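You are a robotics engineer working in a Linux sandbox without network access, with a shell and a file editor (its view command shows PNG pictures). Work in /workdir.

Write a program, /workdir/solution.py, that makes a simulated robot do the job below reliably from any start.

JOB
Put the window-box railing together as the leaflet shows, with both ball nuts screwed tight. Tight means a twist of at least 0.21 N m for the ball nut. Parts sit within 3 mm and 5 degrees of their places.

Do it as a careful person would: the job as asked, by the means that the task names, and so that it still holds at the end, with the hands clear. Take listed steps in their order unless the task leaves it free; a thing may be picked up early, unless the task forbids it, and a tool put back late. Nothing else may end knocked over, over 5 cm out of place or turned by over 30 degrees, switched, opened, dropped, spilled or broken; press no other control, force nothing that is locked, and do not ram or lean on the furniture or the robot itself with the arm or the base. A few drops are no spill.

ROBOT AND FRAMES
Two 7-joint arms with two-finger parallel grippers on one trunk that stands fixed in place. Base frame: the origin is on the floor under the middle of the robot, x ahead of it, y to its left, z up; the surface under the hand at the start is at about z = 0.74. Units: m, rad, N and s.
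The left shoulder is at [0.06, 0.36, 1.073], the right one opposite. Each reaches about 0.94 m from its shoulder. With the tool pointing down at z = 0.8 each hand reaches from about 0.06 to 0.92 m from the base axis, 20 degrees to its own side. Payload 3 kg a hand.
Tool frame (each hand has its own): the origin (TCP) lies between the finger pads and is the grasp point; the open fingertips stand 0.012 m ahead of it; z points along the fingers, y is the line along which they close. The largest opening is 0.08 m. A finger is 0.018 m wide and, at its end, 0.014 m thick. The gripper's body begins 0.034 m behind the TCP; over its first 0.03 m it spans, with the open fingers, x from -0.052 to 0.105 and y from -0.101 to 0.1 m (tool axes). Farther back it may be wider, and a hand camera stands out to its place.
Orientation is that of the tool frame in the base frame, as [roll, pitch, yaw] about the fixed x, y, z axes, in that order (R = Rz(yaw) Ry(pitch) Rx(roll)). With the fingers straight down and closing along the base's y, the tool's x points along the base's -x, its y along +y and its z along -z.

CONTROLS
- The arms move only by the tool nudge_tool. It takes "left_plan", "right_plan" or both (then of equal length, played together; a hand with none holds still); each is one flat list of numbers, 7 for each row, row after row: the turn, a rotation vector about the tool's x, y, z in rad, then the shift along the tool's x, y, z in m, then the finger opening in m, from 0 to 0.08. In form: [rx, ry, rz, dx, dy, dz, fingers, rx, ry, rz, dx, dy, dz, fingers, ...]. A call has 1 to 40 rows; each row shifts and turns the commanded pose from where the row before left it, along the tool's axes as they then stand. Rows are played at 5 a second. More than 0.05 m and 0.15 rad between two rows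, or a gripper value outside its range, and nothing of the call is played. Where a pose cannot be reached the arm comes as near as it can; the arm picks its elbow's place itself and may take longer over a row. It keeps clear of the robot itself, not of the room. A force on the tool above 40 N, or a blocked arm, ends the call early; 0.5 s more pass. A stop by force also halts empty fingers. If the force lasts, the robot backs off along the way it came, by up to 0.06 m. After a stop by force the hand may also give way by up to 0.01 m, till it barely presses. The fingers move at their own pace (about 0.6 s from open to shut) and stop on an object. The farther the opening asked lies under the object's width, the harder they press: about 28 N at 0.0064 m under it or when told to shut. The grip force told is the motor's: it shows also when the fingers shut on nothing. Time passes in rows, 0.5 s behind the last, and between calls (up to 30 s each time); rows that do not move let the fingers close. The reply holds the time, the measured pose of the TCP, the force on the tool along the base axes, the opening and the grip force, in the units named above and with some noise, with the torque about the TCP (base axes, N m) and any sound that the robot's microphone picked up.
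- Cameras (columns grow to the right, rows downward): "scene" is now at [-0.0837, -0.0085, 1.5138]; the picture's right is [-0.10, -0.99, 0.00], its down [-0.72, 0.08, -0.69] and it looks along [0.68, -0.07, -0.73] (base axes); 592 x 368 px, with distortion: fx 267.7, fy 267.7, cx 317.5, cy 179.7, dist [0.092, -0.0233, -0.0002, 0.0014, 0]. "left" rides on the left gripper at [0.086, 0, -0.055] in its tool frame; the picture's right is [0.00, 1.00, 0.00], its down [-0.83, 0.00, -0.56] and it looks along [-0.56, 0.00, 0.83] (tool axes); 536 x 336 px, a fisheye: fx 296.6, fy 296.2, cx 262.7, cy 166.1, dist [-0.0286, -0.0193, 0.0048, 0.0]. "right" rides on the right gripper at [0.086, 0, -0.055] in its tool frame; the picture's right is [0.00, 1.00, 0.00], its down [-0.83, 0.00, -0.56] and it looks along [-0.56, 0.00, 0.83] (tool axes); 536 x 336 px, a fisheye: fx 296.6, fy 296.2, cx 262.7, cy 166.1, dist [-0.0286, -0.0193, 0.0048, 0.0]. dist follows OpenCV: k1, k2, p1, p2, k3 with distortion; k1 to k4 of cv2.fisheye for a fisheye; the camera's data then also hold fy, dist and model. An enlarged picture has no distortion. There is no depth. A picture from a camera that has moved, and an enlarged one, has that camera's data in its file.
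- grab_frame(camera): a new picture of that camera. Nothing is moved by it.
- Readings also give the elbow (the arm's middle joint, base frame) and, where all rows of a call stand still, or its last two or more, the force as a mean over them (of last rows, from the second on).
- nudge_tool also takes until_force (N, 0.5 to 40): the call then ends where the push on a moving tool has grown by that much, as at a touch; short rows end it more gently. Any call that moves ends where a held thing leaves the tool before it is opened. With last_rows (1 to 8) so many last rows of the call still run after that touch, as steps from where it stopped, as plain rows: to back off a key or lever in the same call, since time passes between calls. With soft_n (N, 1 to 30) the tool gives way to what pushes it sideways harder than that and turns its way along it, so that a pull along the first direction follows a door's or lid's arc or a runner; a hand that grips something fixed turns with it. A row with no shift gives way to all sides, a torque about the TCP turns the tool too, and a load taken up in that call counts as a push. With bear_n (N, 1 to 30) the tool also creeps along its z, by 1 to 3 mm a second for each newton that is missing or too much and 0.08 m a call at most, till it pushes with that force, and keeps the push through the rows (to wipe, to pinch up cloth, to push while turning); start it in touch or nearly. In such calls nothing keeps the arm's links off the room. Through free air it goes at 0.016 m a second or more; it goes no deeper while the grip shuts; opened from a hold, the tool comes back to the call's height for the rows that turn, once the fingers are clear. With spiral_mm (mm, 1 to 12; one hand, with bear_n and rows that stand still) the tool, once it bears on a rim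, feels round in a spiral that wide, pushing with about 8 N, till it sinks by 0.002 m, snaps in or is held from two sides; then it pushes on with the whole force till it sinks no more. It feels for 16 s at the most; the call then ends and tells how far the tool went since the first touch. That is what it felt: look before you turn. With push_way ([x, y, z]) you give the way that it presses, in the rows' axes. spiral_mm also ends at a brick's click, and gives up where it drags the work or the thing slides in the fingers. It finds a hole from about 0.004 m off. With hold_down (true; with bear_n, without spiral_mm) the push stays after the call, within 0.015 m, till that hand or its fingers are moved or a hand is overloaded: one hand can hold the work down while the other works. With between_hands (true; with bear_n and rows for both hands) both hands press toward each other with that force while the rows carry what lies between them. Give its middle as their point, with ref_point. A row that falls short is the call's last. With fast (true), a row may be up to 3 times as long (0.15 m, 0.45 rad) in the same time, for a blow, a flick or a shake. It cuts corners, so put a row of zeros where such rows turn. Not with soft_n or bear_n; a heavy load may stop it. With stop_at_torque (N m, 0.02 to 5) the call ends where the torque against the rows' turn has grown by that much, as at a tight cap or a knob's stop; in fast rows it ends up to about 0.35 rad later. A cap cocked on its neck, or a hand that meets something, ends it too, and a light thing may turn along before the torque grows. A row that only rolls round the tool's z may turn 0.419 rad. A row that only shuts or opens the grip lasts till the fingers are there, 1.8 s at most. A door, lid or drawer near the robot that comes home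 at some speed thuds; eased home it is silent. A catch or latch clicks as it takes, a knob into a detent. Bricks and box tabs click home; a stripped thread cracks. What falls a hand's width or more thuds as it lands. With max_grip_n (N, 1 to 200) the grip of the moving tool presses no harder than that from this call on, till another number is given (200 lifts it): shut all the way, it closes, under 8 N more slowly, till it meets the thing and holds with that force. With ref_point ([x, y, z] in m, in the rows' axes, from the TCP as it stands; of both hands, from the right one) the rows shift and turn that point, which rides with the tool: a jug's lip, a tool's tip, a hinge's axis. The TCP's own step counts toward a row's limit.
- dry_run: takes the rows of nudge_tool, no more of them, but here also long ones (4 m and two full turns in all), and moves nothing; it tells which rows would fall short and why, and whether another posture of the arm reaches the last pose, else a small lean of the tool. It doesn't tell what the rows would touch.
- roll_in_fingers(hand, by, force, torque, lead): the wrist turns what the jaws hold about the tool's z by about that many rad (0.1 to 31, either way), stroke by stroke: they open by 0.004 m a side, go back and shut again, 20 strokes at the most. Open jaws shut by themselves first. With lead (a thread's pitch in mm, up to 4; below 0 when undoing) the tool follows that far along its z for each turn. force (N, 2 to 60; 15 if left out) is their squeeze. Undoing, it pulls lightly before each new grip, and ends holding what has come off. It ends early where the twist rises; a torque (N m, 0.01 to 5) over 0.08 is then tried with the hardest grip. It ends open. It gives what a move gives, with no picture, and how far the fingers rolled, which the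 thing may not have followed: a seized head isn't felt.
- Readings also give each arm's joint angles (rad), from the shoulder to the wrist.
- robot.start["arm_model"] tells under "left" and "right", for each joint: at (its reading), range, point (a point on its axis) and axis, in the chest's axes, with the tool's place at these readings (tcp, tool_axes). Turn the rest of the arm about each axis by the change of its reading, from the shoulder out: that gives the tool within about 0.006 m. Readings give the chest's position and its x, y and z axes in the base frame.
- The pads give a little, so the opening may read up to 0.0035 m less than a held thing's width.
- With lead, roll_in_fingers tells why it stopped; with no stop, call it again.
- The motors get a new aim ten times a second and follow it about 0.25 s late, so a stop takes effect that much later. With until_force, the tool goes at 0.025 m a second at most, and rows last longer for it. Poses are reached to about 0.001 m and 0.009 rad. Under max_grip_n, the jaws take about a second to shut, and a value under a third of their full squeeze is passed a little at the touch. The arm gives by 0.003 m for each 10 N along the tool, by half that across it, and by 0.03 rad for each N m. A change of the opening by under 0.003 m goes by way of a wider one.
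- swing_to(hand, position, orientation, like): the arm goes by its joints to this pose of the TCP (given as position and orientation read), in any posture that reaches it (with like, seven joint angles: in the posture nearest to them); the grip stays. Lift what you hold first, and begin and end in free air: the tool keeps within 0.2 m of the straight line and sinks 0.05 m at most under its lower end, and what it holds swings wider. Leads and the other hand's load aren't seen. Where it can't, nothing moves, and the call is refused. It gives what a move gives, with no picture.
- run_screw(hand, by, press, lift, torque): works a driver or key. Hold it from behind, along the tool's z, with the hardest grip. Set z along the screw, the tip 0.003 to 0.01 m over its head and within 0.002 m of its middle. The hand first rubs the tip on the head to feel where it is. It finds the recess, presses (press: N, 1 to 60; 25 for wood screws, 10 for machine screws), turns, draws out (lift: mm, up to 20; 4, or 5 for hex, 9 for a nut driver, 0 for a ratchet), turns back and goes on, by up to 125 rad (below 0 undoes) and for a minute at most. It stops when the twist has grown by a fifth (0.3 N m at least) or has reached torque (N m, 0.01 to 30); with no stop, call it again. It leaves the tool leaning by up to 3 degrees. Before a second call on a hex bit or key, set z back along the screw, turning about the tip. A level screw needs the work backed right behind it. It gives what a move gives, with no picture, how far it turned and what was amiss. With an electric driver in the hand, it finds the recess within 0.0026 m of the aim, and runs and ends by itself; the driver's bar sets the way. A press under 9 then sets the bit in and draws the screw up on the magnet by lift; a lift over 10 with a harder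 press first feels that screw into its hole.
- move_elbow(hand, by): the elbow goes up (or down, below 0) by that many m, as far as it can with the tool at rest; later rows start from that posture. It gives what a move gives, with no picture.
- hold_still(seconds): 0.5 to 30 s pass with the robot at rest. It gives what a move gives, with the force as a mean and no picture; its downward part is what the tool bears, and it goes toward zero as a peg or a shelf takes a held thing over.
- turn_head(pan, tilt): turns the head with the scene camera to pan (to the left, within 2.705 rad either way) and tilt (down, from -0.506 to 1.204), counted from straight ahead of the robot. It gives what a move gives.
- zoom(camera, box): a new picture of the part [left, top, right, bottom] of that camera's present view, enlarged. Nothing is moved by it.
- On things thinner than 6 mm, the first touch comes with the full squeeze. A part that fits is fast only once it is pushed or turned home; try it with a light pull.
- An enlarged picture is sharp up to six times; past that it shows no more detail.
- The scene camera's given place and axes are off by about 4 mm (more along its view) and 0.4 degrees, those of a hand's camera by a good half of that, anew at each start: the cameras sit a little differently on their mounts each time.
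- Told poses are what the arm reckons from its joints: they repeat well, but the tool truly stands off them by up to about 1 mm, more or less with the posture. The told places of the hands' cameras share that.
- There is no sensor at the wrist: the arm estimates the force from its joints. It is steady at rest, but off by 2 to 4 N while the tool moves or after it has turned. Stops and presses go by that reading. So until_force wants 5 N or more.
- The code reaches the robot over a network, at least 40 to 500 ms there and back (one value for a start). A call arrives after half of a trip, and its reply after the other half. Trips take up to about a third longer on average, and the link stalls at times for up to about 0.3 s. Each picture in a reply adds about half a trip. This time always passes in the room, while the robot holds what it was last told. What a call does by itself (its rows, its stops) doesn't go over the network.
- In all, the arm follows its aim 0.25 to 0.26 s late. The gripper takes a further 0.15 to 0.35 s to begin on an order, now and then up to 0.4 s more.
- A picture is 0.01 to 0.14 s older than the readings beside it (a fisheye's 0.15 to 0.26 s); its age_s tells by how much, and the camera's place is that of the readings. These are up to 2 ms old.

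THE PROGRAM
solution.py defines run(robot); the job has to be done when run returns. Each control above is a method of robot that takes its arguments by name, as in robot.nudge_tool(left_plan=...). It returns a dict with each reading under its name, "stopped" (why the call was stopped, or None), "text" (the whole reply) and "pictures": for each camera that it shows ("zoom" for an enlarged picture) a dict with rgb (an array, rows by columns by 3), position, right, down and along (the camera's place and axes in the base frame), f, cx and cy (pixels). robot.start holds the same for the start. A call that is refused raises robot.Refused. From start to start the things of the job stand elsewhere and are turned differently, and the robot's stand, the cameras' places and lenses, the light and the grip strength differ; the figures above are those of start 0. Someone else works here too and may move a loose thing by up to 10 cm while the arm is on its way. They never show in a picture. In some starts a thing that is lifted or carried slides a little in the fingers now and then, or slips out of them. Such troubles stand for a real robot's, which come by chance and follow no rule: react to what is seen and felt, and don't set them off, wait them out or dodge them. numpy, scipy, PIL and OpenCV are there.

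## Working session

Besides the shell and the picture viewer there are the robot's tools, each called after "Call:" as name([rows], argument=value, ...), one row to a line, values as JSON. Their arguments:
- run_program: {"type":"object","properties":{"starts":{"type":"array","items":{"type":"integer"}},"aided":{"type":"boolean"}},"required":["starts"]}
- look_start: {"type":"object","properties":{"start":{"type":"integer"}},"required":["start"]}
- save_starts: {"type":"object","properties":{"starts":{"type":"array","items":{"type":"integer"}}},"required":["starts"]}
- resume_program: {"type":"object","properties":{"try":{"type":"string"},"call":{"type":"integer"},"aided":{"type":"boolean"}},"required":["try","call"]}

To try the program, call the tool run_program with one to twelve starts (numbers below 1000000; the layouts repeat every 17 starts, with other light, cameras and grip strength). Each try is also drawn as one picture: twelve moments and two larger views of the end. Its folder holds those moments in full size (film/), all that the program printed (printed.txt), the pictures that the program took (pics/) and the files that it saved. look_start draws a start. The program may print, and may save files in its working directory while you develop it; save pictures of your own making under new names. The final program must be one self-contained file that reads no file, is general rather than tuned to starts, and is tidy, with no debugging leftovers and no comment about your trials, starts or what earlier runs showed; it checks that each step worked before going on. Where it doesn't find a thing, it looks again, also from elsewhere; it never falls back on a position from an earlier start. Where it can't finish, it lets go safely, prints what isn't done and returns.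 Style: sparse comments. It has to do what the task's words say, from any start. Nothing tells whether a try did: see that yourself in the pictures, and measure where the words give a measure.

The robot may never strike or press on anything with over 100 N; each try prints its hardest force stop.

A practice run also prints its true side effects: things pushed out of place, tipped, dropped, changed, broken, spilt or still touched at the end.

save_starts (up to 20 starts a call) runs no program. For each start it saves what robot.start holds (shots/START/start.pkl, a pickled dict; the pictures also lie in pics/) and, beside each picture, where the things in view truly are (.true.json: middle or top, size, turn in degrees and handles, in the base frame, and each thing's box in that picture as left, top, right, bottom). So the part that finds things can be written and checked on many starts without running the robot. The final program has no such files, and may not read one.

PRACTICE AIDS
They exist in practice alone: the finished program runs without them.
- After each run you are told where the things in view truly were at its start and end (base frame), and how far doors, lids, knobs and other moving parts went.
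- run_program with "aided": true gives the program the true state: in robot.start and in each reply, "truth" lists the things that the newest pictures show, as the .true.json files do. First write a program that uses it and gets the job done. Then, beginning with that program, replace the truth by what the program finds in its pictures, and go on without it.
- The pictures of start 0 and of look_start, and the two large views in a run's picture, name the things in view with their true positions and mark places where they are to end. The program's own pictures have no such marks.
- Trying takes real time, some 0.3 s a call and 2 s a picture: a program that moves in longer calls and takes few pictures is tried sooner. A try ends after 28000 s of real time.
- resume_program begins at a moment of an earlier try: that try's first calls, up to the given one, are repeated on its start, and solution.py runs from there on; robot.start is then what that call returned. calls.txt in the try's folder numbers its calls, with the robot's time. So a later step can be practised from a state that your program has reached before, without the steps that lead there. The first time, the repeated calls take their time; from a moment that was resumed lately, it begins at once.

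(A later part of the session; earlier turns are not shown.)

```bash
cd /workdir && cat src/c_view.py
```

```text
# ---------------------------------------------------------------- pictures

class View:
    """An undistorted picture. told is the camera's reported pose, mount the correction to it."""

    def __init__(self, pic, mount=None):
        axes = Rotation.from_matrix(np.array([pic['right'], pic['down'], pic['along']]).T).as_matrix()
        self.told = frame(pic['position'], axes)
        self.pose = self.told if mount is None else self.told @ mount
        self.f, self.centre = pic['f'], np.array([pic['cx'], pic['cy']]) - 0.5
        self.rgb, self.hand, self.blockers, self.fields = pic['rgb'], [], [], {}
        r, g, b = np.log(cv2.GaussianBlur(self.rgb.astype(np.float32), (0, 0), 0.7) + 12).transpose(2, 0, 1)
        self.features = np.dstack([(r + g + b) / 3, 1.5 * (r - b), 1.5 * (g - (r + b) / 2)])

    def project(self, P, pose=None):
        q = apply(inv(self.pose if pose is None else pose), P)
        return self.centre + self.f * q[..., :2] / np.maximum(q[..., 2:], 1e-3)

    def inside(self, uv, margin=3):
        return ((uv > margin) & (uv < np.array(self.rgb.shape[1::-1]) - 1 - margin)).all(-1)

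    def shows(self, thing):
        """The share of the thing that lies in the picture and behind nothing known."""
        P = apply(thing.pose, thing.shape.dots[::len(thing.shape.dots) // 60])
        seen = self.inside(self.project(P))
        for other, pose in self.blockers:
            seen &= ~other.hides(apply(inv(pose), self.pose[:3, 3]), apply(inv(pose), P))
        return seen.mean()

    def on_plane(self, uv, z):
        d = np.c_[(np.atleast_2d(uv) - self.centre) / self.f, np.ones(len(np.atleast_2d(uv)))] @ self.pose[:3, :3].T
        return self.pose[:3, 3] + d * (z - self.pose[2, 3]) / d[:, 2:]

    def lines(self, shape, T, step):
        """Points on the shape's visible lines, with their pixels and the lines' normals there."""
        eye = self.pose[:3, 3]
        edge, t, P = shape.outline(apply(inv(T), eye), step)
        uv = self.project(apply(T, P))
        keep = self.inside(uv)
        for other, pose in self.blockers:
            keep &= ~other.hides(apply(inv(pose), eye), apply(inv(pose) @ T, P))
        a, b = shape.corners[shape.ends[edge].T]
        way = (b - a) / norm(b - a, axis=1, keepdims=True)
        d = self.project(apply(T, P + 1e-4 * way)) - uv
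        length = norm(d, axis=1)
        keep &= length > 0.3 * np.median(length) if len(P) else keep
        self.picked = edge[keep], t[keep]
        return P[keep], uv[keep], (d[:, ::-1] * (1, -1) / (length[:, None] + 1e-9))[keep]

    def scale(self, P):
        """Pixels per metre at the points."""
        return self.f / max(np.mean(apply(inv(self.pose), P)[..., 2]), 0.02)

    def edges_near(self, uv, normal, reach):
        """Offset and strength of the best edge across each line point."""
        reach = int(np.ceil(reach)) + 2
        s = np.arange(-reach, reach + 1)
        profile = 0
        for t in (-3, -1.5, 0, 1.5, 3):
            at = (uv[:, None] + s[None, :, None] * normal[:, None] + t * (normal[:, ::-1] * (1, -1))[:, None])
            profile = profile + cv2.remap(self.features, at.astype(np.float32), None, cv2.INTER_LINEAR,
                                          borderMode=cv2.BORDER_REPLICATE) / 5
        slope = norm(profile[:, 2:] - profile[:, :-2], axis=2) / 2
        left, mid, right = slope[:, :-2], slope[:, 1:-1], slope[:, 2:]
        peak = (mid >= left) & (mid > right)
        k = np.argmax(peak * np.sqrt(mid) * np.exp(-0.5 * (s[2:-2] / reach) ** 2), axis=1)
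        rows = np.arange(len(k))
        left, mid, right, peak = left[rows, k], mid[rows, k], right[rows, k], peak[rows, k]
        return s[2:-2][k] + peak * (right - left) / (2 * np.maximum(2 * mid - left - right, 1e-6)), mid * peak

    def match(self, shape, T, offsets, grain):
        """How well the shape's lines lie on edges with its pose T moved by each offset; grain is their spacing."""
        P, _, normal = self.lines(shape, T, max(1.5 * grain, shape.size / 40))
        if len(P) < 8:
            return np.zeros(len(offsets))
        k = min(1.0, 0.8 ** round(np.log(1.3 / (grain * self.scale(apply(T, P)))) / np.log(0.8)))
        if k not in self.fields:
            small = cv2.resize(self.features, None, fx=k, fy=k, interpolation=cv2.INTER_AREA)
            gx, gy = (cv2.Sobel(cv2.GaussianBlur(small, (0, 0), 0.6), -1, i, 1 - i, scale=1 / 8) for i in (1, 0))
            xx, yy, xy = (gx * gx).sum(2), (gy * gy).sum(2), (gx * gy).sum(2)
            self.fields[k] = np.dstack([xx - yy, 2 * xy]) / np.sqrt((xx + yy) * (xx + yy + 0.08 ** 2) + 1e-12)[..., None]
        uv = self.project(apply(T, P) + offsets[:, None])
        seen = cv2.remap(self.fields[k], ((uv + 0.5) * k - 0.5).astype(np.float32), None, cv2.INTER_LINEAR)
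        twice = np.c_[normal[:, 0] ** 2 - normal[:, 1] ** 2, 2 * normal[:, 0] * normal[:, 1]]
        return (seen * twice).sum(2).mean(1)

    def silhouette(self, things, grow=0):
        mask = np.zeros(self.rgb.shape[:2], np.uint8)
        for shape, T in things:
            for solid in shape.solids:
                if apply(inv(self.pose) @ T, solid)[:, 2].min() > 0.02:
                    cv2.fillConvexPoly(mask, cv2.convexHull(self.project(apply(T, solid)).round().astype(np.int32)), 1)
        return cv2.dilate(mask, np.ones((2 * grow + 1,) * 2, np.uint8)) > 0

    def colours(self, table_points):
        """How much each pixel looks like each material, judged against the table's colour."""
        uv = self.project(table_points)
        u, v = uv[self.inside(uv)].astype(int).T
        free = ~self.silhouette(self.hand)[v, u]
        table = np.median(self.features[v[free], u[free]] if free.sum() > 20 else self.features.reshape(-1, 3), axis=0)
        light, red, green = (self.features - table).transpose(2, 0, 1)

        def over(value, soft):
            return np.clip(0.5 + value / soft, 0, 1)

        return {'iron': over(-red - 0.22, 0.15) * over(-light - 0.3, 0.25),
                'brass': over(red - 0.4, 0.3) * over(green - 0.13, 0.1),
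                'wood': over(red - 0.22, 0.2) * over(0.13 - green, 0.1),
                'zinc': over(-red - 0.25, 0.15) * over(light + 0.7, 0.25),
                'table': over(0.3 - abs(light), 0.1) * over(0.2 - np.hypot(red, green), 0.08),
                'paper': over(light - 0.12, 0.15) * over(-red - 0.08, 0.1) * over(red + 0.42, 0.1)}


def search(views, shape, starts, span, grain, axes=(X, Y)):
    """The best match among the start poses, each moved over a grid."""
    steps = np.arange(-round(span / grain), round(span / grain) + 1) * grain
    offsets = np.array(list(itertools.product(steps, repeat=len(axes)))) @ np.array(axes)
    scores = np.array([np.mean([v.match(shape, T, offsets, grain) for v in views], axis=0) for T in starts])
    i, j = np.unravel_index(np.argmax(scores), scores.shape)
    return shifted(starts[i], offsets[j])


def fit(views, shape, pose_of, spread, reach=0.002):
    """Adjusts x, from zero, till the lines of the shape at pose_of(x, view) lie on the pictures' edges.

    Gives x and the share of the lines that the pictures bear out."""
    spread = np.array(spread, float)
    x, support = np.zeros(len(spread)), 0.0
    for reach in np.geomspace(reach, 0.0005, 4):
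        found = []
        for view in views:
            T = pose_of(x, view)
            P, uv, normal = view.lines(shape, T, min(shape.size / 50, 0.002))
            if len(P) >= 8:
                pixels = max(reach * view.scale(apply(T, P)), 2)
                offset, strength = view.edges_near(uv, normal, pixels)
                found.append((view, P, uv + offset[:, None] * normal, normal, pixels / 3, strength))
        if not found:
            return x, 0.0
        strength = np.concatenate([f[5] for f in found])

        def misses(x):
            return np.concatenate([((v.project(apply(pose_of(x, v), P)) - uv) * n).sum(1) / s
                                   for v, P, uv, n, s, _ in found])

        J = np.array([misses(x + d) - misses(x) for d in np.diag(spread * 1e-2)]).T / 1e-2
        for _ in range(5):
            r = misses(x)
            w = 0.5 * strength ** 2 / (strength ** 2 + 0.02 ** 2) / (1 + r ** 2) ** 2
            x -= spread * np.linalg.solve(J.T @ (w[:, None] * J) + np.eye(len(x)), J.T @ (w * r) + x / spread)
        support = np.mean((np.abs(misses(x)) < 1.5) & (strength > 0.012))
    return x, support


def refine(views, shape, T, spread=(0.005, 0.005, 0.0005, 0, 0, 0.1), reach=0.002, about=(0, 0, 0)):
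    """Fits the pose T; spread is how far it may be off along its own axes and round them at the point about."""
    def pose_of(x, _=None):
        return T @ frame(about + x[:3], x[3:]) @ frame(-np.array(about))

    x, support = fit(views, shape, pose_of, np.maximum(spread, 1e-7), reach)
    return pose_of(x), support


def calibrate(views, base):
    """The camera's place on its mount and the base's pose, from pictures of the base taken from many sides."""
    mount = np.eye(4)
    for reach in (0.008, 0.004, 0.002, 0.001):
        x, support = fit(views, SHAPES['base'],
                         lambda x, v: v.pose @ inv(v.pose @ frame(x[:3], x[3:6])) @ base @ frame((*x[6:8], 0), Z * x[8]),
                         [0.002] * 3 + [0.004] * 3 + [0.005, 0.005, 0.02], reach)
        mount, base = mount @ frame(x[:3], x[3:6]), base @ frame((*x[6:8], 0), Z * x[8])
        for view in views:
            view.pose = view.told @ mount
    return mount, base, support


# ---------------------------------------------------------------- finding things on the table

CELL, CORNER, CELLS = 0.002, np.array([0.2, -0.85]), (450, 850)
LOOKS = {'base': ('iron', (0.04, 0.1, 0.16)), 'rack': ('wood', (0.01, 0.035)), 'rail': ('iron', (0.012,)),
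         'post collar': ('iron', (0.005, 0.012)), 'picket collar': ('iron', (0.005, 0.012)),
         'finial': ('brass', (0.005, 0.02, 0.04)), 'ball nut': ('brass', (0.02,))}


def table_grid(centre, half):
    return np.array([(centre[0] + x, centre[1] + y, TABLE) for x in np.arange(-half[0], half[0], 0.02)
                     for y in np.arange(-half[1], half[1], 0.02)])


def layer(views, material, z):
    """The material's share in all pictures of each cell of the level plane at height z."""
    total, count = np.zeros(CELLS, np.float32), np.zeros(CELLS, np.float32)
    cells = np.array([[0, CELL, CORNER[0]], [CELL, 0, CORNER[1]], [0, 0, TABLE + z], [0, 0, 1]])
    for view in views:
        lens = np.array([[view.f, 0, view.centre[0]], [0, view.f, view.centre[1]], [0, 0, 1]])
        seen = np.dstack([view.materials[material] * view.free, view.free]).astype(np.float32)
        flat = cv2.warpPerspective(seen, lens @ inv(view.pose)[:3] @ cells, CELLS[::-1],
                                   flags=cv2.INTER_LINEAR | cv2.WARP_INVERSE_MAP)
        total, count = total + flat[..., 0], count + flat[..., 1]
    return total / np.maximum(count, 0.5)


def candidates(views, kind, yaws, number):
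    """Poses where the kind's cross sections are filled with its material and their surroundings are not."""
    shape, (material, heights) = SHAPES[kind], LOOKS[kind]
    layers = [layer(views, material, z) for z in heights]
    half = int(np.abs(shape.corners[:, :2]).max() * 1.3 / CELL) + 8
    grid = np.mgrid[-half:half + 1, -half:half + 1].transpose(1, 2, 0) * CELL
    kernels = []
    for z in heights:
        inner = shape.holds(np.dstack([grid, np.full(grid.shape[:2], z)]))
        far = cv2.distanceTransform((~inner).astype(np.uint8), cv2.DIST_L2, 3)
        ring = (far > 2) & (far < 7)
        kernels.append((inner / inner.sum() - 0.8 * ring / ring.sum()).astype(np.float32) / len(heights))
    turns = [cv2.getRotationMatrix2D((half, half), np.degrees(yaw), 1) for yaw in yaws]
    scores = [sum(cv2.filter2D(filled, -1, cv2.warpAffine(k, turn, k.shape)) for filled, k in zip(layers, kernels))
              for turn in turns]
    best, which, poses = np.max(scores, axis=0), np.argmax(scores, axis=0), []
    while len(poses) < number and best.max() > 0.2:
        i, j = np.unravel_index(np.argmax(best), CELLS)
        poses.append(upright(*(CORNER + CELL * np.array([i, j])), yaws[which[i, j]]))
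        cv2.circle(best, (int(j), int(i)), 12, 0, -1)
    return poses


def prepare(views, table_points, known):
    for view in views:
        view.materials = view.colours(table_points)
        view.blockers = view.hand + [(thing.shape, thing.pose) for thing in known]
        view.free = ~(view.silhouette(view.hand, 8) | view.silhouette(view.blockers, 3))


def settle(views, kind, T, span, grain, turns):
    shape = SHAPES[kind]
    T = search(views, shape, [T @ frame(rot=Z * a) for a in turns], span, grain)
    return refine(views, shape, T, (0.005, 0.005, 0, 0, 0, 0.1), 1.5 * grain)


def likeness(views, thing):
    """How much of the thing's outline is filled with its material, and how little of the margin round it."""
    inner, outer = [], []
    for view in views:
        body = view.silhouette([(thing.shape, thing.pose)])
        gap = int(0.002 * view.scale(thing.middle)) + 2
        near, far = (view.silhouette([(thing.shape, thing.pose)], n * gap) for n in (1, 2))
        material = view.materials[LOOKS[thing.kind][0]]
        inner.append(material[body & view.free])
        outer.append(material[far & ~near & view.free])
    inner, outer = np.concatenate(inner), np.concatenate(outer)
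    return inner.mean() - outer.mean() if len(inner) and len(outer) else 0


def find(views, kind, number):
    """Things of the kind that the pictures may show, each with a score up to 1."""
    large = SHAPES[kind].size > 0.1
    yaws = np.arange(-1.57, 1.57, 0.06) if large else [0] if kind == 'ball nut' else np.arange(0, 1.57, 0.2)
    turns = np.arange(-0.06, 0.061, 0.02) if large else [0] if kind == 'ball nut' else np.arange(-0.8, 0.79, 0.16)
    found = []
    for T in candidates(views, kind, yaws, number):
        showing = [v for v in views if v.shows(Thing(kind, T)) > (0.25 if large else 0.6)]
        if showing:
            T, support = settle(showing, kind, T, *((0.021, 0.003) if large else (0.005, 0.001)), turns)
            thing = Thing(kind, T)
            found.append((support * min(1, likeness(showing, thing) / 0.55), thing))
    return sorted(found, key=lambda f: -f[0])


def find_leaflet(view):
    paper = cv2.morphologyEx((view.materials['paper'] > 0.5).astype(np.uint8), cv2.MORPH_CLOSE, np.ones((7, 7)))
    best = None, 0
    for contour in cv2.findContours(cv2.morphologyEx(paper, cv2.MORPH_OPEN, np.ones((9, 9))), 0, 2)[0]:
        ends = view.on_plane(cv2.approxPolyDP(cv2.convexHull(contour), 4, True)[:, 0], TABLE)
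        for a, b in zip(ends, np.roll(ends, 1, axis=0)):
            if 0.2 < norm(a - b) < 0.5 and abs(a[0] - b[0]) < abs(a[1] - b[1]) and 0.4 < a[0] < 1.2:
                T = upright(*((a + b) / 2)[:2], wrap(np.arctan2(a[0] - b[0], b[1] - a[1]), np.pi))
                T = search([view], SHAPES['leaflet'], [T], 0.1, 0.008)
                found = settle([view], 'leaflet', T, 0.016, 0.004, (-0.06, -0.03, 0, 0.03, 0.06))
                best = max(best, found, key=lambda f: f[1])
    return best
```

```bash
cd /workdir && cat src/d_arm.py src/e_plan.py
```

```text
# ---------------------------------------------------------------- arms

OPEN = 0.08
ZOOM_LIMIT = 0.13


def hand_pose(p, yaw=0.0, lean=0.0):
    """Fingers down, the camera on the robot's side at yaw 0; lean swings the fingers away from the camera."""
    return frame(p, Z * yaw) @ frame(rot=-Y * lean) @ frame(rot=Y * np.pi)


def finger_shape(width):
    solids = []
    for side in (1, -1):
        def slab(z, inner, outer, half):
            return [(x, side * (width / 2 + y), z) for x in (-half, half) for y in (inner, outer)]
        solids += [slab(0.012, 0, 0.014, 0.009) + slab(-0.007, 0, 0.016, 0.0095),
                   slab(-0.007, 0.009, 0.016, 0.0095) + slab(-0.036, 0.018, 0.027, 0.0105)]
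    return Shape(solids)


class Arm:
    def __init__(self, robot, name):
        self.robot, self.name = robot, name
        start = robot.start
        model = start['arm_model'][name]
        chest = frame(start['chest position'], np.array(start['chest axes']).T)
        self.zero, self.limits = np.array(model['at']), np.array(model['range'])
        self.points = apply(chest, model['point'])
        self.axes = np.array(model['axis']) @ chest[:3, :3].T
        self.axes /= norm(self.axes, axis=1, keepdims=True)
        self.tool = chest @ frame(model['tcp'], Rotation.from_matrix(np.array(model['tool_axes']).T).as_matrix())
        self.side = np.sign(self.points[0, 1])
        self.opening, self.rested, self.parked = OPEN, True, False
        self.held = self.grip = None
        self.note(start)
        self.lens = start['pictures'][name]
        self.camera = inv(self.pose) @ View(self.lens).told
        self.mount = np.eye(4)

    def note(self, reply):
        n = self.name
        self.pose = frame(reply[n + '_position'], Rotation.from_euler('xyz', reply[n + '_orientation']).as_matrix())
        self.joints, self.width = np.array(reply[n + '_joint angles']), reply[n + '_width']
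        self.force = np.array(reply[n + '_wrist_force'])
        return reply

    def forward(self, q):
        """The tool's pose and each joint's point and axis."""
        T, points, axes = np.eye(4), [], []
        for point, axis, angle in zip(self.points, self.axes, q - self.zero):
            points.append(T[:3, :3] @ point + T[:3, 3])
            axes.append(T[:3, :3] @ axis)
            R = cv2.Rodrigues(axis * angle)[0]
            T = T @ frame(point - R @ point, R)
        return T @ self.tool, np.array(points), np.array(axes)

    def solve(self, T, near=None):
        """Joint angles for the tool pose T with the elbow up, or None."""
        out = T[:3, 3] - 0.2 * T[:3, 2] - self.points[0]
        if norm(out) > 0.81:
            return None
        q = np.array([np.arctan2(out[1], out[0]) * self.axes[0, 2], 0.2, 0, 1.8, 0, 1.2, 0]) if near is None else near * 1.0
        if near is None:
            now, _, axes = self.forward(q)
            q[6] = wrap(yaw_of(T) - yaw_of(now)) * np.sign(axes[6, 2])
        q[2], free = 0, [0, 1, 3, 4, 5, 6]
        for _ in range(25):
            now, points, axes = self.forward(q)
            miss = np.r_[T[:3, 3] - now[:3, 3], 0.3 * cv2.Rodrigues(T[:3, :3] @ now[:3, :3].T)[0].ravel()]
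            if norm(miss) < 2e-4:
                q[6] = wrap(q[6] - self.limits[6].mean()) + self.limits[6].mean()
                fits = (q > self.limits[:, 0] + 0.08) & (q < self.limits[:, 1] - 0.08)
                return q if fits.all() and q[3] > 0.68 else None
            J = np.c_[np.cross(axes, now[:3, 3] - points), 0.3 * axes].T[:, free]
            change = np.linalg.solve(J.T @ J + 1e-4 * np.eye(6), J.T @ miss)
            q[free] += change * min(1, 0.5 / np.abs(change).max())
            q[3] = max(q[3], 0.55)
        return None

    def links(self, q):
        """The tool's pose, and capsules (end, end, radius) round the forearm and wrist."""
        T, points, axes = self.forward(q)
        wrist, elbow, across, down = points[5], points[3], -self.side * axes[5], T[:3, 2]
        along = axes[4] * np.sign(axes[4] @ (wrist - elbow))
        knuckle = T[:3, 3] - 0.207 * down
        return T, [(wrist - 0.384 * along, wrist - 0.2 * along, 0.062), (elbow - 0.06 * across, elbow + 0.06 * across, 0.065),
                   (wrist - 0.2 * along + 0.05 * across, wrist + 0.085 * across, 0.05),
                   (wrist - 0.01 * across, wrist + 0.085 * across, 0.055), (wrist, knuckle, 0.052),
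                   (knuckle - 0.04 * down, knuckle + 0.07 * down, 0.05)]

    def call(self, control, **arguments):
        self.rested = control == 'hold_still'
        return self.note(getattr(self.robot, control)(**arguments))

    def swing(self, T, q):
        self.call('swing_to', hand=self.name, position=T[:3, 3].tolist(), like=q.tolist(),
                  orientation=Rotation.from_matrix(T[:3, :3]).as_euler('xyz').tolist())

    def play(self, rows, **options):
        reply = None
        for i in range(0, len(rows), 40):
            reply = self.call('nudge_tool', **{self.name + '_plan': np.ravel(rows[i:i + 40]).tolist()}, **options)
            if reply['stopped']:
                break
        return reply

    def move(self, T, step=0.03, rest=0, **options):
        """Goes straight to T; gives the reason if it was stopped."""
        whole = inv(self.pose) @ T
        n = max(1, int(np.ceil(max(norm(whole[:3, 3]) / step, norm(rotvec(whole)) / 0.13))))
        path = [between(self.pose, T, i / n) for i in range(n + 1)] + [T] * rest
        steps = [inv(a) @ b for a, b in zip(path, path[1:])]
        return self.play([[*rotvec(s), *s[:3, 3], self.opening] for s in steps], **options)['stopped']

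    def go(self, T, step=0.045):
        """A move through free air."""
        if self.move(T, step):
            raise Trouble('the arm was stopped on its way')

    def home_in(self, T, point=(0, 0, 0), within=0.0005):
        """Goes to T and corrects till the point, given in the tool's frame, is truly at its place."""
        for _ in range(5):
            stopped = self.move(T)
            if stopped or (norm((apply(self.pose, point) - apply(T, point))[:2]) < within
                           and norm(rotvec(inv(self.pose) @ T)) < 0.012):
                return stopped

    def set_fingers(self, opening, **options):
        self.opening = opening
        self.play([[0, 0, 0, 0, 0, 0, opening]] * 2, **options)

    def eye_pose(self, point, distance, yaw=0.0, lean=0.0):
        """The tool pose from which the camera looks at point."""
        T = hand_pose((0, 0, 0), yaw, lean)
        return shifted(T, np.array(point) - apply(T @ self.camera, Z * distance))

    def look(self, points, margin=0.01):
        """An enlarged picture of the points and their surroundings."""
        if not self.rested:
            self.call('hold_still', seconds=0.5)
        q = apply(inv(self.pose @ self.camera), np.atleast_2d(points))
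        pad = margin / norm(q, axis=1).min()
        radius = np.hypot(q[:, 0], q[:, 1]) + 1e-9
        angle = np.minimum(np.arctan2(radius, q[:, 2]), 1.2)
        bent = angle * np.polyval([*self.lens['dist'][::-1], 1], angle ** 2)
        uv = q[:, :2] * (bent / radius)[:, None]
        middle, half = (uv.min(0) + uv.max(0)) / 2, np.maximum(np.ptp(uv, axis=0) / 2 + pad, ZOOM_LIMIT)
        size = np.array(self.lens['rgb'].shape[1::-1])
        low, high = ((middle + s * half) * self.lens['f'] + (self.lens['cx'], self.lens['cy']) for s in (-1, 1))
        low = np.clip(low, 0, size - 40)
        high = np.clip(high, low + 40, size)
        pic = self.robot.zoom(camera=self.name, box=[int(v) for v in (*low, *high)])['pictures']['zoom']
        view = View(pic, self.mount)
        view.tool = view.told @ inv(self.camera)
        view.hand = view.blockers = [(finger_shape(self.width), view.tool)]
        return view


# ---------------------------------------------------------------- planning

PALM = np.array([[(-0.021, -0.102, -0.1), (0.021, 0.102, -0.034)], [(-0.032, -0.09, -0.1), (0.032, 0.09, -0.07)],
                 [(-0.053, -0.018, -0.09), (-0.02, 0.018, -0.046)], [(0.02, -0.015, -0.095), (0.094, 0.015, -0.049)],
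                 [(0.02, -0.015, -0.085), (0.106, 0.015, -0.06)], [(-0.048, 0, -0.15), (0.03, 0.092, -0.1)],
                 [(-0.01, -0.102, -0.125), (0.01, 0, -0.1)]])
PALM_CORNERS = np.array([corner for box in PALM for corner in itertools.product(*box.T)])
LEANS = [0.0] + [s * a for a in (0.15, 0.3, 0.42, 0.55, 0.7) for s in (1, -1)]
SKEWS = (0, 0.26, -0.26, 0.52, -0.52, 0.785)
Move = namedtuple('Move', 'cost arm part source goal grasp opening')


class Trouble(Exception):
    """A step did not go as planned."""


def hand_boxes(opening, load=None):
    """Boxes round the hand, its fingers and what it holds, in the tool's frame."""
    w = opening / 2
    finger = np.array([[(-0.009, w, -0.007), (0.009, w + 0.0145, 0.012)],
                       [(-0.01, w + 0.005, -0.02), (0.01, w + 0.021, -0.007)],
                       [(-0.0105, w + 0.005, -0.036), (0.0105, w + 0.027, -0.02)]])
    boxes = [PALM, finger, np.sort(finger * (1, -1, 1), axis=1)]
    if load is not None:
        for piece in np.array_split(load[np.argsort(load[:, np.argmax(np.ptp(load, axis=0))])], 4):
            boxes.append([[piece.min(0), piece.max(0)]])
    return np.concatenate(boxes)


def box_gap(P, boxes):
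    return norm(np.maximum(0, np.maximum(boxes[:, 0] - P[:, None], P[:, None] - boxes[:, 1])), axis=2).min(initial=1)


def cloud(things):
    return np.vstack([apply(thing.pose, thing.shape.dots) for thing in things])


def gap(arm, q, boxes, dots):
    """The arm's least distance from the dots and the table at the joint angles q, exact up to 0.04 m."""
    T, capsules = arm.links(q)
    P = apply(inv(T), dots)
    P = P[((P > boxes.min((0, 1)) - 0.04) & (P < boxes.max((0, 1)) + 0.04)).all(1)]
    least = min(box_gap(P, boxes), apply(T, PALM_CORNERS)[:, 2].min() - TABLE - 0.002)
    for a, b, radius in capsules:
        P = dots[dots[:, 2] > min(a[2], b[2]) - radius - 0.05] - a
        along = np.clip(P @ (b - a) / ((b - a) @ (b - a)), 0, 1)
        least = min(least, norm(P - along[:, None] * (b - a), axis=1).min(initial=1) - radius - 0.01,
                    min(a[2], b[2]) - radius - TABLE)
    return least


def path_gap(arm, postures, boxes, dots, enough=0.0):
    """The least gap on the way through the postures, or the first one found under enough."""
    least = 1
    for a, b in zip(postures, postures[1:]):
        length = norm(arm.forward(a)[0][:3, 3] - arm.forward(b)[0][:3, 3]) + 0.15 * np.abs(a - b).max()
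        for t in np.linspace(0, 1, int(length / 0.025) + 2):
            least = min(least, gap(arm, a + t * (b - a), boxes, dots))
            if least < enough:
                return least
    return least


def postures_for(arm, poses, near=None):
    """Joint angles for the poses, if one leads smoothly to the next."""
    postures = [near]
    for T in poses:
        q = arm.solve(T, postures[-1])
        if q is None or (postures[-1] is not None and np.abs(q - postures[-1]).max() > 2):
            return None
        postures.append(q)
    return postures[1:]


def path_cost(arm, poses, boxes, dots):
    """What speaks against taking the hand through the poses; infinite where it can't be done."""
    postures = postures_for(arm, poses)
    least = path_gap(arm, postures, boxes, dots, 0.0028) if postures else 0
    if least < 0.0028:
        return np.inf
    q, across = postures[0], -arm.side * poses[0][1, 3]
    return (40 * max(0, 0.014 - least) + 0.03 * (q[6] - arm.limits[6].mean()) ** 2 + 1.5 * max(0, 0.95 - q[3])
            + max(0, across - 0.1))


def grasp_for(kind, lean):
    """The tool's pose in the part's frame, closing along the part's x, the fingertips clear of the table."""
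    T = hand_pose((0, 0, KIT[kind].grip), np.pi / 2, lean)
    lowest = T[2, 3] - 0.012 * np.cos(lean) - 0.009 * abs(np.sin(lean))
    return T @ frame(-Z * max(0, 0.002 - lowest) / np.cos(lean))


def variants(kind, T):
    return [T @ frame(rot=Z * 2 * np.pi * k / KIT[kind].turns) for k in range(KIT[kind].turns)]


def overlook(T):
    """The tool pose T drawn back along the fingers till the hand is above the work."""
    return T @ frame(Z * max(1.0 - T[2, 3], 0.09) / T[2, 2])


def lift_for(kind):
    return 0.05 if kind == 'picket' else 0.015


def best_pick(arm, part, grasp, dots, skews=(0,)):
    """The cost, the part's pose as the grasp sees it and the fingers' opening. A skew grasp takes it by its corners."""
    options = [(np.inf, None, None)]
    for skew, source in itertools.product(skews, variants(part.kind, part.pose)):
        source = source @ frame(rot=Z * skew)
        T = source @ grasp
        if min(option[0] for option in options) > abs(skew) and postures_for(arm, [T, shifted(T, Z * lift_for(part.kind))]):
            for spare, penalty in ((0.02, 0), (0.01, 0.1)):
                opening = KIT[part.kind].width * (np.cos(skew) + abs(np.sin(skew))) + spare
                cost = path_cost(arm, [T, overlook(T)], hand_boxes(opening), dots)
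                options.append((cost + penalty + abs(skew), source, opening))
                if cost < 0.3:
                    break
    return min(options, key=lambda option: option[0])


def best_put(arm, kind, goal, rise, grasp, dots):
    """The cost and the part's pose at the goal as the grasp sees it. A view across the railing is the best."""
    boxes = hand_boxes(KIT[kind].width + 0.01)
    return min(((path_cost(arm, [T @ grasp, shifted(T, Z * rise) @ grasp], boxes, dots) + 0.15 * abs(T[1, 1]), T)
                for T in variants(kind, goal)), key=lambda option: option[0])


def best_move(arms, part, goal, rise, dots, leans=LEANS, limit=np.inf):
    """The easiest way for one of the arms to carry the part to the goal, or None."""
    best = None
    for lean, arm in itertools.product(leans, arms):
        cost, grasp = 1.5 * abs(lean) + 0.1 * arm.parked, grasp_for(part.kind, lean)
        if cost < limit:
            put, end = best_put(arm, part.kind, goal, rise, grasp, dots)
            if cost + put < limit:
                pick, source, opening = best_pick(arm, part, grasp, dots)
                if cost + put + pick < limit:
                    limit = cost + put + pick
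                    best = Move(limit, arm, part, source, end, grasp, opening)
    return best


def ways_to_pick(arms, part, dots):
    """The easiest grasps of a part that is only to be put down elsewhere, as moves without a goal."""
    moves = []
    for lean, arm in itertools.product(LEANS if part.kind != 'rail' else [0], arms):
        if not moves or 1.5 * abs(lean) < min(move.cost for move in moves) + 0.3:
            grasp = grasp_for(part.kind, lean)
            cost, source, opening = best_pick(arm, part, grasp, dots, SKEWS if KIT[part.kind].turns == 4 else (0,))
            if cost < np.inf:
                moves.append(Move(cost + 1.5 * abs(lean) + 0.1 * arm.parked, arm, part, source, None, grasp, opening))
    return sorted(moves, key=lambda move: move.cost)


def way_up(arm, T, q, height, boxes, dots):
    """A pose with the hand at the height, straight away from T through free air, and its joint angles."""
    if height <= T[2, 3]:
        return T, q
    inward = (arm.points[0] - T[:3, 3]) * (1, 1, 0)
    inward /= norm(inward)
    enough = min(0.004, gap(arm, q, boxes, dots) - 0.001)
    for way in (Z, T[:3, 2] / T[2, 2], Z + 0.3 * inward, Z + 0.6 * inward, Z + inward):
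        poses = [shifted(T, way * t * (height - T[2, 3])) for t in (0.5, 1)]
        postures = postures_for(arm, poses, q)
        if postures and path_gap(arm, [q] + postures, boxes, dots, enough) >= enough:
            return poses[1], postures[1]
    return None
```

```bash
cd /workdir && cat src/f_job.py
```

```text
# ---------------------------------------------------------------- the job

SURVEY = {'right': [(-0.1, -0.22), (-0.1, -0.46), (0.11, -0.46), (0.13, -0.2), (0.15, -0.03)],
          'left': [(-0.1, 0.05), (-0.1, 0.42), (0.11, 0.36), (0.15, 0.08)]}


class Job:
    def __init__(self, robot):
        self.robot = robot
        self.arms = [Arm(robot, 'right'), Arm(robot, 'left')]
        self.base = self.rack = self.leaflet = self.bare = None
        self.loose, self.fitted = [], {}

    # ---- what is where

    def things(self, but=()):
        everything = [self.base, self.rack, self.leaflet, *self.loose, *self.fitted.values()]
        return [thing for thing in everything if thing is not None and thing not in but]

    def place(self, kind, y, level='seat'):
        return self.base.pose @ frame((0, y, getattr(KIT[kind], level)))

    def missing(self):
        have = [thing.kind for thing in self.things()]
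        return {kind: len(KIT[kind].places) - have.count(kind) for kind in KIT if len(KIT[kind].places) > have.count(kind)}

    def prepare(self, views, but=()):
        prepare(views, table_grid(self.base.pose[:2, 3] if self.base else (0.62, 0), (0.21, 0.5)), self.things(but))
        return views

    def scene_views(self, pan, tilt):
        self.robot.turn_head(pan=pan, tilt=tilt)
        self.robot.hold_still(seconds=0.5)
        lens = self.robot.start['pictures']['scene']
        boxes = [np.array([left, -0.4, left + 0.9, 0.4]) * lens['f'] + [lens['cx'], lens['cy']] * 2 for left in (-0.7, -0.2)]
        return self.prepare([View(self.robot.zoom(camera='scene', box=[int(v) for v in box])['pictures']['zoom'])
                             for box in boxes])

    def find_work(self):
        """Finds the base and the leaflet with the head's camera."""
        for pan, tilt in ((0, 0.72), (-0.2, 0.62), (0.2, 0.85), (0.45, 0.7), (-0.45, 0.75)):
            views = self.scene_views(pan, tilt)
            if self.base is None:
                self.base = next((base for score, base in find(views, 'base', 3) if score > 0.5), None)
            pose, support = max((find_leaflet(view) for view in views), key=lambda found: found[1])
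            if self.leaflet is None and support > 0.35:
                self.leaflet = Thing('leaflet', pose)
            if self.base and self.leaflet:
                return
        if self.base is None:
            raise Trouble('the base is not in sight')

    def survey_view(self, arm, spot, distance=0.45):
        for lean in (-0.3, -0.15, 0, 0.15, 0.3):
            T = arm.eye_pose((*spot[:2], TABLE), distance, 0, lean)
            T = shifted(T, Z * max(0, 1.07 - T[2, 3]))
            if arm.solve(T) is not None:
                self.travel(arm, T)
                return [arm.look((*spot[:2], TABLE), 0.2)]
        return []

    def get_bearings(self, arm):
        """Looks over the arm's side of the table, and at the base from all round to calibrate the hand's camera."""
        arm.opening = OPEN
        views = sum((self.survey_view(arm, apply(self.base.pose, (*spot, 0))) for spot in SURVEY[arm.name]), [])
        base, _ = settle([v for v in views if v.shows(self.base) > 0.3], 'base', self.base.pose, 0.021, 0.003, (-0.02, 0, 0.02))
        y, close = arm.side * POSTS[1], []
        post = [(0, y, STUD_TOP), (0, y, 0.02), (0, 0.65 * y, TUBE_TOP)]
        for yaw, lean in ((0, 0.35), (1.2, 0), (0, 0), (-1.2, 0), (-2.4, 0)):
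            T = hand_pose(apply(base, (0, y, 0.3)), yaw * arm.side, lean)
            if arm.solve(T) is not None:
                self.travel(arm, T)
                close.append(arm.look(apply(base, post), 0.015))
        arm.mount, base, support = calibrate(close + views, base)
        if support < 0.5:
            raise Trouble('the base cannot be measured')
        self.base.pose = base
        return views

    def find_pickets(self, views):
        for x in SLOTS:
            picket = Thing('picket', self.rack.pose @ frame((x, 0, SLOT_FLOOR)))
            if all(norm(picket.middle - other.middle) > 0.02 for other in self.loose):
                showing = [v for v in self.prepare(views) if v.shows(picket) > 0.4]
                if showing:
                    pose = search(showing, picket.shape, [picket.pose], 0.009, 0.0015)
                    picket.pose, support = refine(showing, picket.shape, pose, (0.002, 0.002, 0, 0.01, 0.01, 0))
                    if support > 0.5:
                        self.loose.append(picket)

    def take_stock(self, views):
        """Adds what the pictures show of the things that are missing."""
        if self.rack is None:
            self.rack = next((rack for score, rack in find(self.prepare(views), 'rack', 2) if score > 0.3), None)
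        if self.rack and 'picket' in self.missing():
            self.find_pickets(views)
        for kinds in (['rail'], ['post collar', 'ball nut', 'picket collar', 'finial']):
            self.prepare(views)
            found = sum((find(views, kind, count + 3) for kind, count in self.missing().items() if kind in kinds), [])
            for score, thing in sorted(found, key=lambda f: -f[0]):
                alone = box_gap(apply(inv(thing.pose), cloud(self.things())), thing.shape.bounds * 0.7) > 0
                if score > 0.45 and thing.kind in self.missing() and alone:
                    self.loose.append(thing)

    def survey(self):
        for arm in self.arms:
            self.park(arm)
        self.find_work()
        views = sum((self.get_bearings(arm) for arm in self.arms), [])
        self.take_stock(views)
        self.bare = layer(self.prepare(views), 'table', 0)

    def look_round(self, near):
        """Looks for missing parts, first where they were seen last."""
        spots = [(arm, apply(self.base.pose, (*spot, 0))) for arm in self.arms for spot in SURVEY[arm.name]]
        spots += [(arm, spot + (0.05, -0.07 * arm.side, 0)) for arm, spot in spots]
        nearest = min(self.arms, key=lambda arm: norm(arm.points[0] - near) + 0.15 * arm.parked)
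        views = []
        for arm, spot in [(nearest, near)] + sorted(spots, key=lambda s: norm(s[1] - near)):
            if not self.missing():
                return
            views = views[-2:] + self.survey_view(arm, spot, 0.38)
            if views:
                self.take_stock(views)

    # ---- getting about

    def park(self, arm):
        if not arm.parked:
            self.fly(arm, hand_pose((0.3, arm.side * 0.62, 1.15), arm.side * 0.6))
            arm.parked = True

    def travel(self, arm, T):
        for other in self.arms:
            if other is not arm:
                self.park(other)
        arm.parked = False
        self.fly(arm, T)

    def fly(self, arm, T):
        """Rises as far as needed, swings over and comes down to T."""
        q = arm.solve(T)
        if q is None:
            raise Trouble('a place is out of reach')
        things = self.things([arm.held])
        dots = cloud(things) if things else np.zeros((0, 3))
        boxes = hand_boxes(max(arm.width, arm.opening), None if arm.held is None else apply(arm.grip, arm.held.shape.dots))
        for height in (0, 1.0, 1.04, 1.08, 1.13, 1.18, 1.23, 1.28):
            start = way_up(arm, arm.pose, arm.joints, height, boxes, dots)
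            end = way_up(arm, T, q, height, boxes, dots)
            if start and end and path_gap(arm, [start[1], end[1]], boxes, dots, 0.025) >= 0.025:
                if start[0] is not arm.pose:
                    arm.go(start[0])
                try:
                    arm.swing(*end)
                except self.robot.Refused:
                    continue
                if end[0] is not T:
                    arm.go(T)
                return
        raise Trouble('there is no free way for the arm')

    # ---- picking and placing

    def take(self, move):
        arm, part, kit = move.arm, move.part, KIT[move.part.kind]
        self.travel(arm, overlook(move.source @ move.grasp))
        arm.opening = move.opening
        view, = self.prepare([arm.look(part.corners, 0.02)], [part])
        if part.kind == 'picket':
            seen, support = refine([view], part.shape, part.pose, (0.001, 0.001, 0, 0.01, 0.01, 0.02), 0.004)
        else:
            turns = (0,) if part.kind == 'ball nut' else (-0.02, 0, 0.02) if part.kind == 'rail' else np.arange(-0.8, 0.79, 0.16)
            seen, support = settle([view], part.kind, part.pose, 0.006, 0.001, turns)
            if part.kind == 'ball nut':
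                seen = frame(seen[:3, 3], part.pose[:3, :3])
        if support < 0.45:
            self.loose.remove(part)
            raise Trouble(f'a {part.kind} is not where it was')
        part.pose, seen = seen, seen @ inv(part.pose) @ move.source
        T = seen @ move.grasp
        arm.home_in(T @ frame(-Z * 0.05), within=0.003)
        arm.move(T, step=0.02, until_force=8)
        if norm(arm.pose[:3, 3] - T[:3, 3]) > 0.004:
            arm.move(overlook(T))
            self.loose.remove(part)
            raise Trouble(f'the fingers met something at a {part.kind}')
        if norm(arm.pose[:3, 3] - T[:3, 3]) > 0.001:
            arm.move(T, until_force=8)
        arm.set_fingers(0)
        if not kit.width - 0.004 < arm.width < move.opening - 0.006:
            arm.set_fingers(move.opening)
            arm.move(overlook(T))
            self.loose.remove(part)
            raise Trouble(f'the grasp missed a {part.kind}')
        grasp = frame(apply(inv(seen), arm.pose[:3, 3]) * (0, 1, 1), move.grasp[:3, :3])
        arm.held, arm.grip = part, inv(grasp)
        arm.go(shifted(arm.pose, Z * lift_for(part.kind)), step=0.015)

    def sight(self, arm, y):
        """Measures the part in the hand and, in the same picture, its place; gives the place's pose at the entry."""
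        part, kit = arm.held, KIT[arm.held.kind]
        part.pose = arm.pose @ arm.grip
        entry = self.place(part.kind, y, 'entry')
        target = self.fitted['picket', y] if part.kind in ('picket collar', 'finial') else self.base
        points = np.vstack([part.corners, apply(entry, bar(0.02, -0.045 * (part.kind != 'picket'), 0))])
        view = arm.look(points, 0.004)
        self.prepare([view], [part])
        spread = (0.0006, 0.001, 0.001, 0.02, 0.004, 0.004)
        part.pose, support = refine([view], part.shape, view.tool @ arm.grip, spread, 0.003, Z * kit.grip)
        arm.grip = inv(view.tool) @ part.pose
        self.prepare([view], [target])
        if target is self.base:
            about = np.array([0, y, kit.entry])
            pose, support = refine([view], target.shape, target.pose, (0.002, 0.002, 0, 0, 0, 0.002), 0.003, about)
        else:
            about = Z * PICKET_LENGTH
            pose, support = refine([view], target.shape, target.pose, (0.0005, 0.0005, 0, 0.012, 0.012, 0.02), 0.003)
        if support < 0.4:
            raise Trouble('the place for a part cannot be made out')
        return frame(apply(pose, about), entry[:3, :3])

    def insert(self, move, y):
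        arm, kit = move.arm, KIT[move.part.kind]
        turn = frame(rot=(inv(self.base.pose) @ move.goal)[:3, :3])
        depth = kit.entry - kit.release
        for attempt in range(4):
            above = shifted(self.place(move.part.kind, y, 'entry'), Z * 0.025) @ turn @ inv(arm.grip)
            arm.go(above) if attempt else self.travel(arm, above)
            entry = self.sight(arm, y) @ turn
            foot = arm.grip[:3, 3]
            arm.home_in(shifted(entry, Z * 0.004) @ inv(arm.grip), foot)
            over = 0.003 if kit.release == kit.seat else 0
            arm.move(shifted(entry, -Z * (depth + over)) @ inv(arm.grip), step=0.005, until_force=10)
            sunk = entry[2, 3] - apply(arm.pose, foot)[2]
            if sunk > depth - 0.003 or move.part.kind == 'ball nut':
                return
        raise Trouble(f'a {move.part.kind} does not go on')

    def let_go(self, arm):
        part = arm.held
        part.pose, arm.held = arm.pose @ arm.grip, None
        arm.set_fingers(arm.width + 0.011)
        arm.move(shifted(arm.pose, Z * 0.055))

    def set_down(self, move):
        arm = move.arm
        self.travel(arm, shifted(move.goal, Z * 0.04) @ inv(arm.grip))
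        arm.move(shifted(move.goal, -Z * 0.003) @ inv(arm.grip), step=0.005, until_force=7)
        skew = wrap(yaw_of(move.part.pose) - yaw_of(move.source), 2 * np.pi / KIT[move.part.kind].turns)
        self.let_go(arm)
        move.part.pose = move.goal @ frame(rot=Z * skew)

    def screw(self, arm):
        for _ in range(6):
            reply = arm.call('roll_in_fingers', hand=arm.name, by=31, force=20, torque=0.3, lead=1.25)
            if 'twist' in reply['text']:
                break

    def check(self, move, y):
        """Looks whether the part sits at its place."""
        arm, part = move.arm, move.part
        seat = self.place(part.kind, y)
        part.pose = seat
        self.loose.remove(part)
        self.fitted[part.kind, y] = part
        T = overlook(frame(seat[:3, 3], move.goal[:3, :3]) @ move.grasp)
        if norm(T[:3, 3] - arm.pose[:3, 3]) > 0.03 and postures_for(arm, [T], arm.joints):
            arm.move(T)
        view, = self.prepare([arm.look(part.corners, 0.01)], [part])
        if part.kind == 'picket':
            part.pose, support = refine([view], part.shape, seat, (0.0005, 0.0005, 0, 0.01, 0.01, 0.02), 0.003)
        else:
            seen, support = refine([view], part.shape, seat, (0.001, 0.001, 0, 0, 0, 0.05), 0.002)

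    def free_spots(self, part):
        """Poses on the bare table with room for the part and the fingers, the handiest first."""
        dots, spots = cloud(self.things([part]))[::3], []
        low, high = part.shape.bounds[0, :, :2] + [[-0.015], [0.015]]
        floor = np.mgrid[low[0]:high[0]:0.004, low[1]:high[1]:0.004, 0:1].reshape(3, -1).T
        yaws = (0, np.pi / 2, 0.8, -0.8) if part.kind == 'rail' else (0,)
        for x, y, yaw in itertools.product(np.arange(-0.22, 0.2, 0.025), np.arange(-0.5, 0.7, 0.035), yaws):
            T = self.base.pose @ upright(x, y, yaw, 0)
            cells = ((apply(T, floor)[:, :2] - CORNER) / CELL).astype(int)
            if (cells >= 0).all() and (cells < CELLS).all() and self.bare[tuple(cells.T)].mean() > 0.9:
                room = box_gap(apply(inv(T), dots), part.shape.bounds)
                crowd = sum(max(0, 0.12 - norm((other.middle - T[:3, 3])[:2])) for other in self.loose if other is not part)
                if room > 0.025 and norm(T[:3, 3] - part.pose[:3, 3]) > 0.03:
                    spots.append((np.hypot(x + 0.17, 0.4 * y) + 3 * max(0, 0.05 - room) + 2 * crowd, T))
        return [T for _, T in sorted(spots, key=lambda spot: spot[0])]

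    def railing_before(self, kind):
        """The things that stay put, with the railing as it will stand when the kind's turn comes."""
        kinds = list(KIT)[:list(KIT).index(kind)]
        return ([thing for thing in self.things() if thing.kind not in KIT]
                + [Thing(other, self.place(other, y)) for other in kinds for y in KIT[other].places])

    def fitting(self, part, y, dots, limit=np.inf):
        kit = KIT[part.kind]
        leans = [0] if part.kind in ('ball nut', 'rail') else LEANS
        return best_move(self.arms, part, self.place(part.kind, y, 'release'), kit.entry - kit.release + 0.025, dots, leans, limit)

    def relay(self, part, y, away=None):
        """Carries the part to a spot from which it can go to its place y; tells whether there was a way."""
        dots, later = cloud(self.things([part])), cloud(self.railing_before(part.kind))
        moves = ways_to_pick(self.arms, part, dots)
        for spot in self.free_spots(part)[:60] if moves else ():
            if away is None or norm(spot[:3, 3] - away) > 0.14:
                for move in moves:
                    cost, goal = best_put(move.arm, part.kind, spot, 0.04, move.grasp, dots)
                    if cost < 0.8 and self.fitting(Thing(part.kind, spot), y, later, 1.5):
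                        self.take(move)
                        self.set_down(move._replace(goal=goal))
                        return True
        return False

    def make_reachable(self, parts, y):
        """Moves one of the parts, or else a neighbour that may be in the hand's way."""
        if any(self.relay(part, y) for part in parts):
            return True
        pairs = [(norm((other.middle - part.middle)[:2]), other, part) for part in parts for other in self.loose
                 if other not in parts and other.kind != 'picket']
        return any(self.relay(other, KIT[other.kind].places[0], part.middle)
                   for distance, other, part in sorted(pairs, key=lambda pair: pair[0]) if distance < 0.13)

    def fit_one(self, kind, y):
        parts, move = [part for part in self.loose if part.kind == kind], None
        for part in parts:
            move = self.fitting(part, y, cloud(self.things([part])), move.cost if move else np.inf) or move
        if move is None:
            if not self.make_reachable(parts, y):
                raise Trouble(f'no {kind} can be reached')
            return
        self.take(move)
        self.insert(move, y)
        if kind == 'ball nut':
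            self.screw(move.arm)
        self.let_go(move.arm)
        self.check(move, y)

    def shut_in(self, part):
        """Whether the railing will be in the way of picking the part up when its turn comes."""
        dots = cloud(self.railing_before(part.kind))
        return not any(best_pick(arm, part, grasp_for(part.kind, lean), dots)[0] < 0.7
                       for lean in (LEANS[:5] if part.kind not in ('rail', 'ball nut') else [0]) for arm in self.arms)

    def clear_the_way(self):
        """Moves forward what could not be picked up any more once the pickets stand."""
        for _ in range(12):
            parts = [part for part in self.loose if part.kind not in ('post collar', 'picket') and self.shut_in(part)]
            if not (any(self.relay(part, KIT[part.kind].places[0]) for part in parts)
                    or any(self.make_reachable([part], KIT[part.kind].places[0]) for part in parts)):
                return

    def assemble(self):
        self.survey()
        for kind in KIT:
            if kind == 'picket':
                self.clear_the_way()
            for y in KIT[kind].places:
                while (kind, y) not in self.fitted:
                    if kind in self.missing():
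                        self.look_round(self.rack.middle)
                    self.fit_one(kind, y)
        for arm in self.arms:
            self.park(arm)


def run(robot):
    Job(robot).assemble()
```

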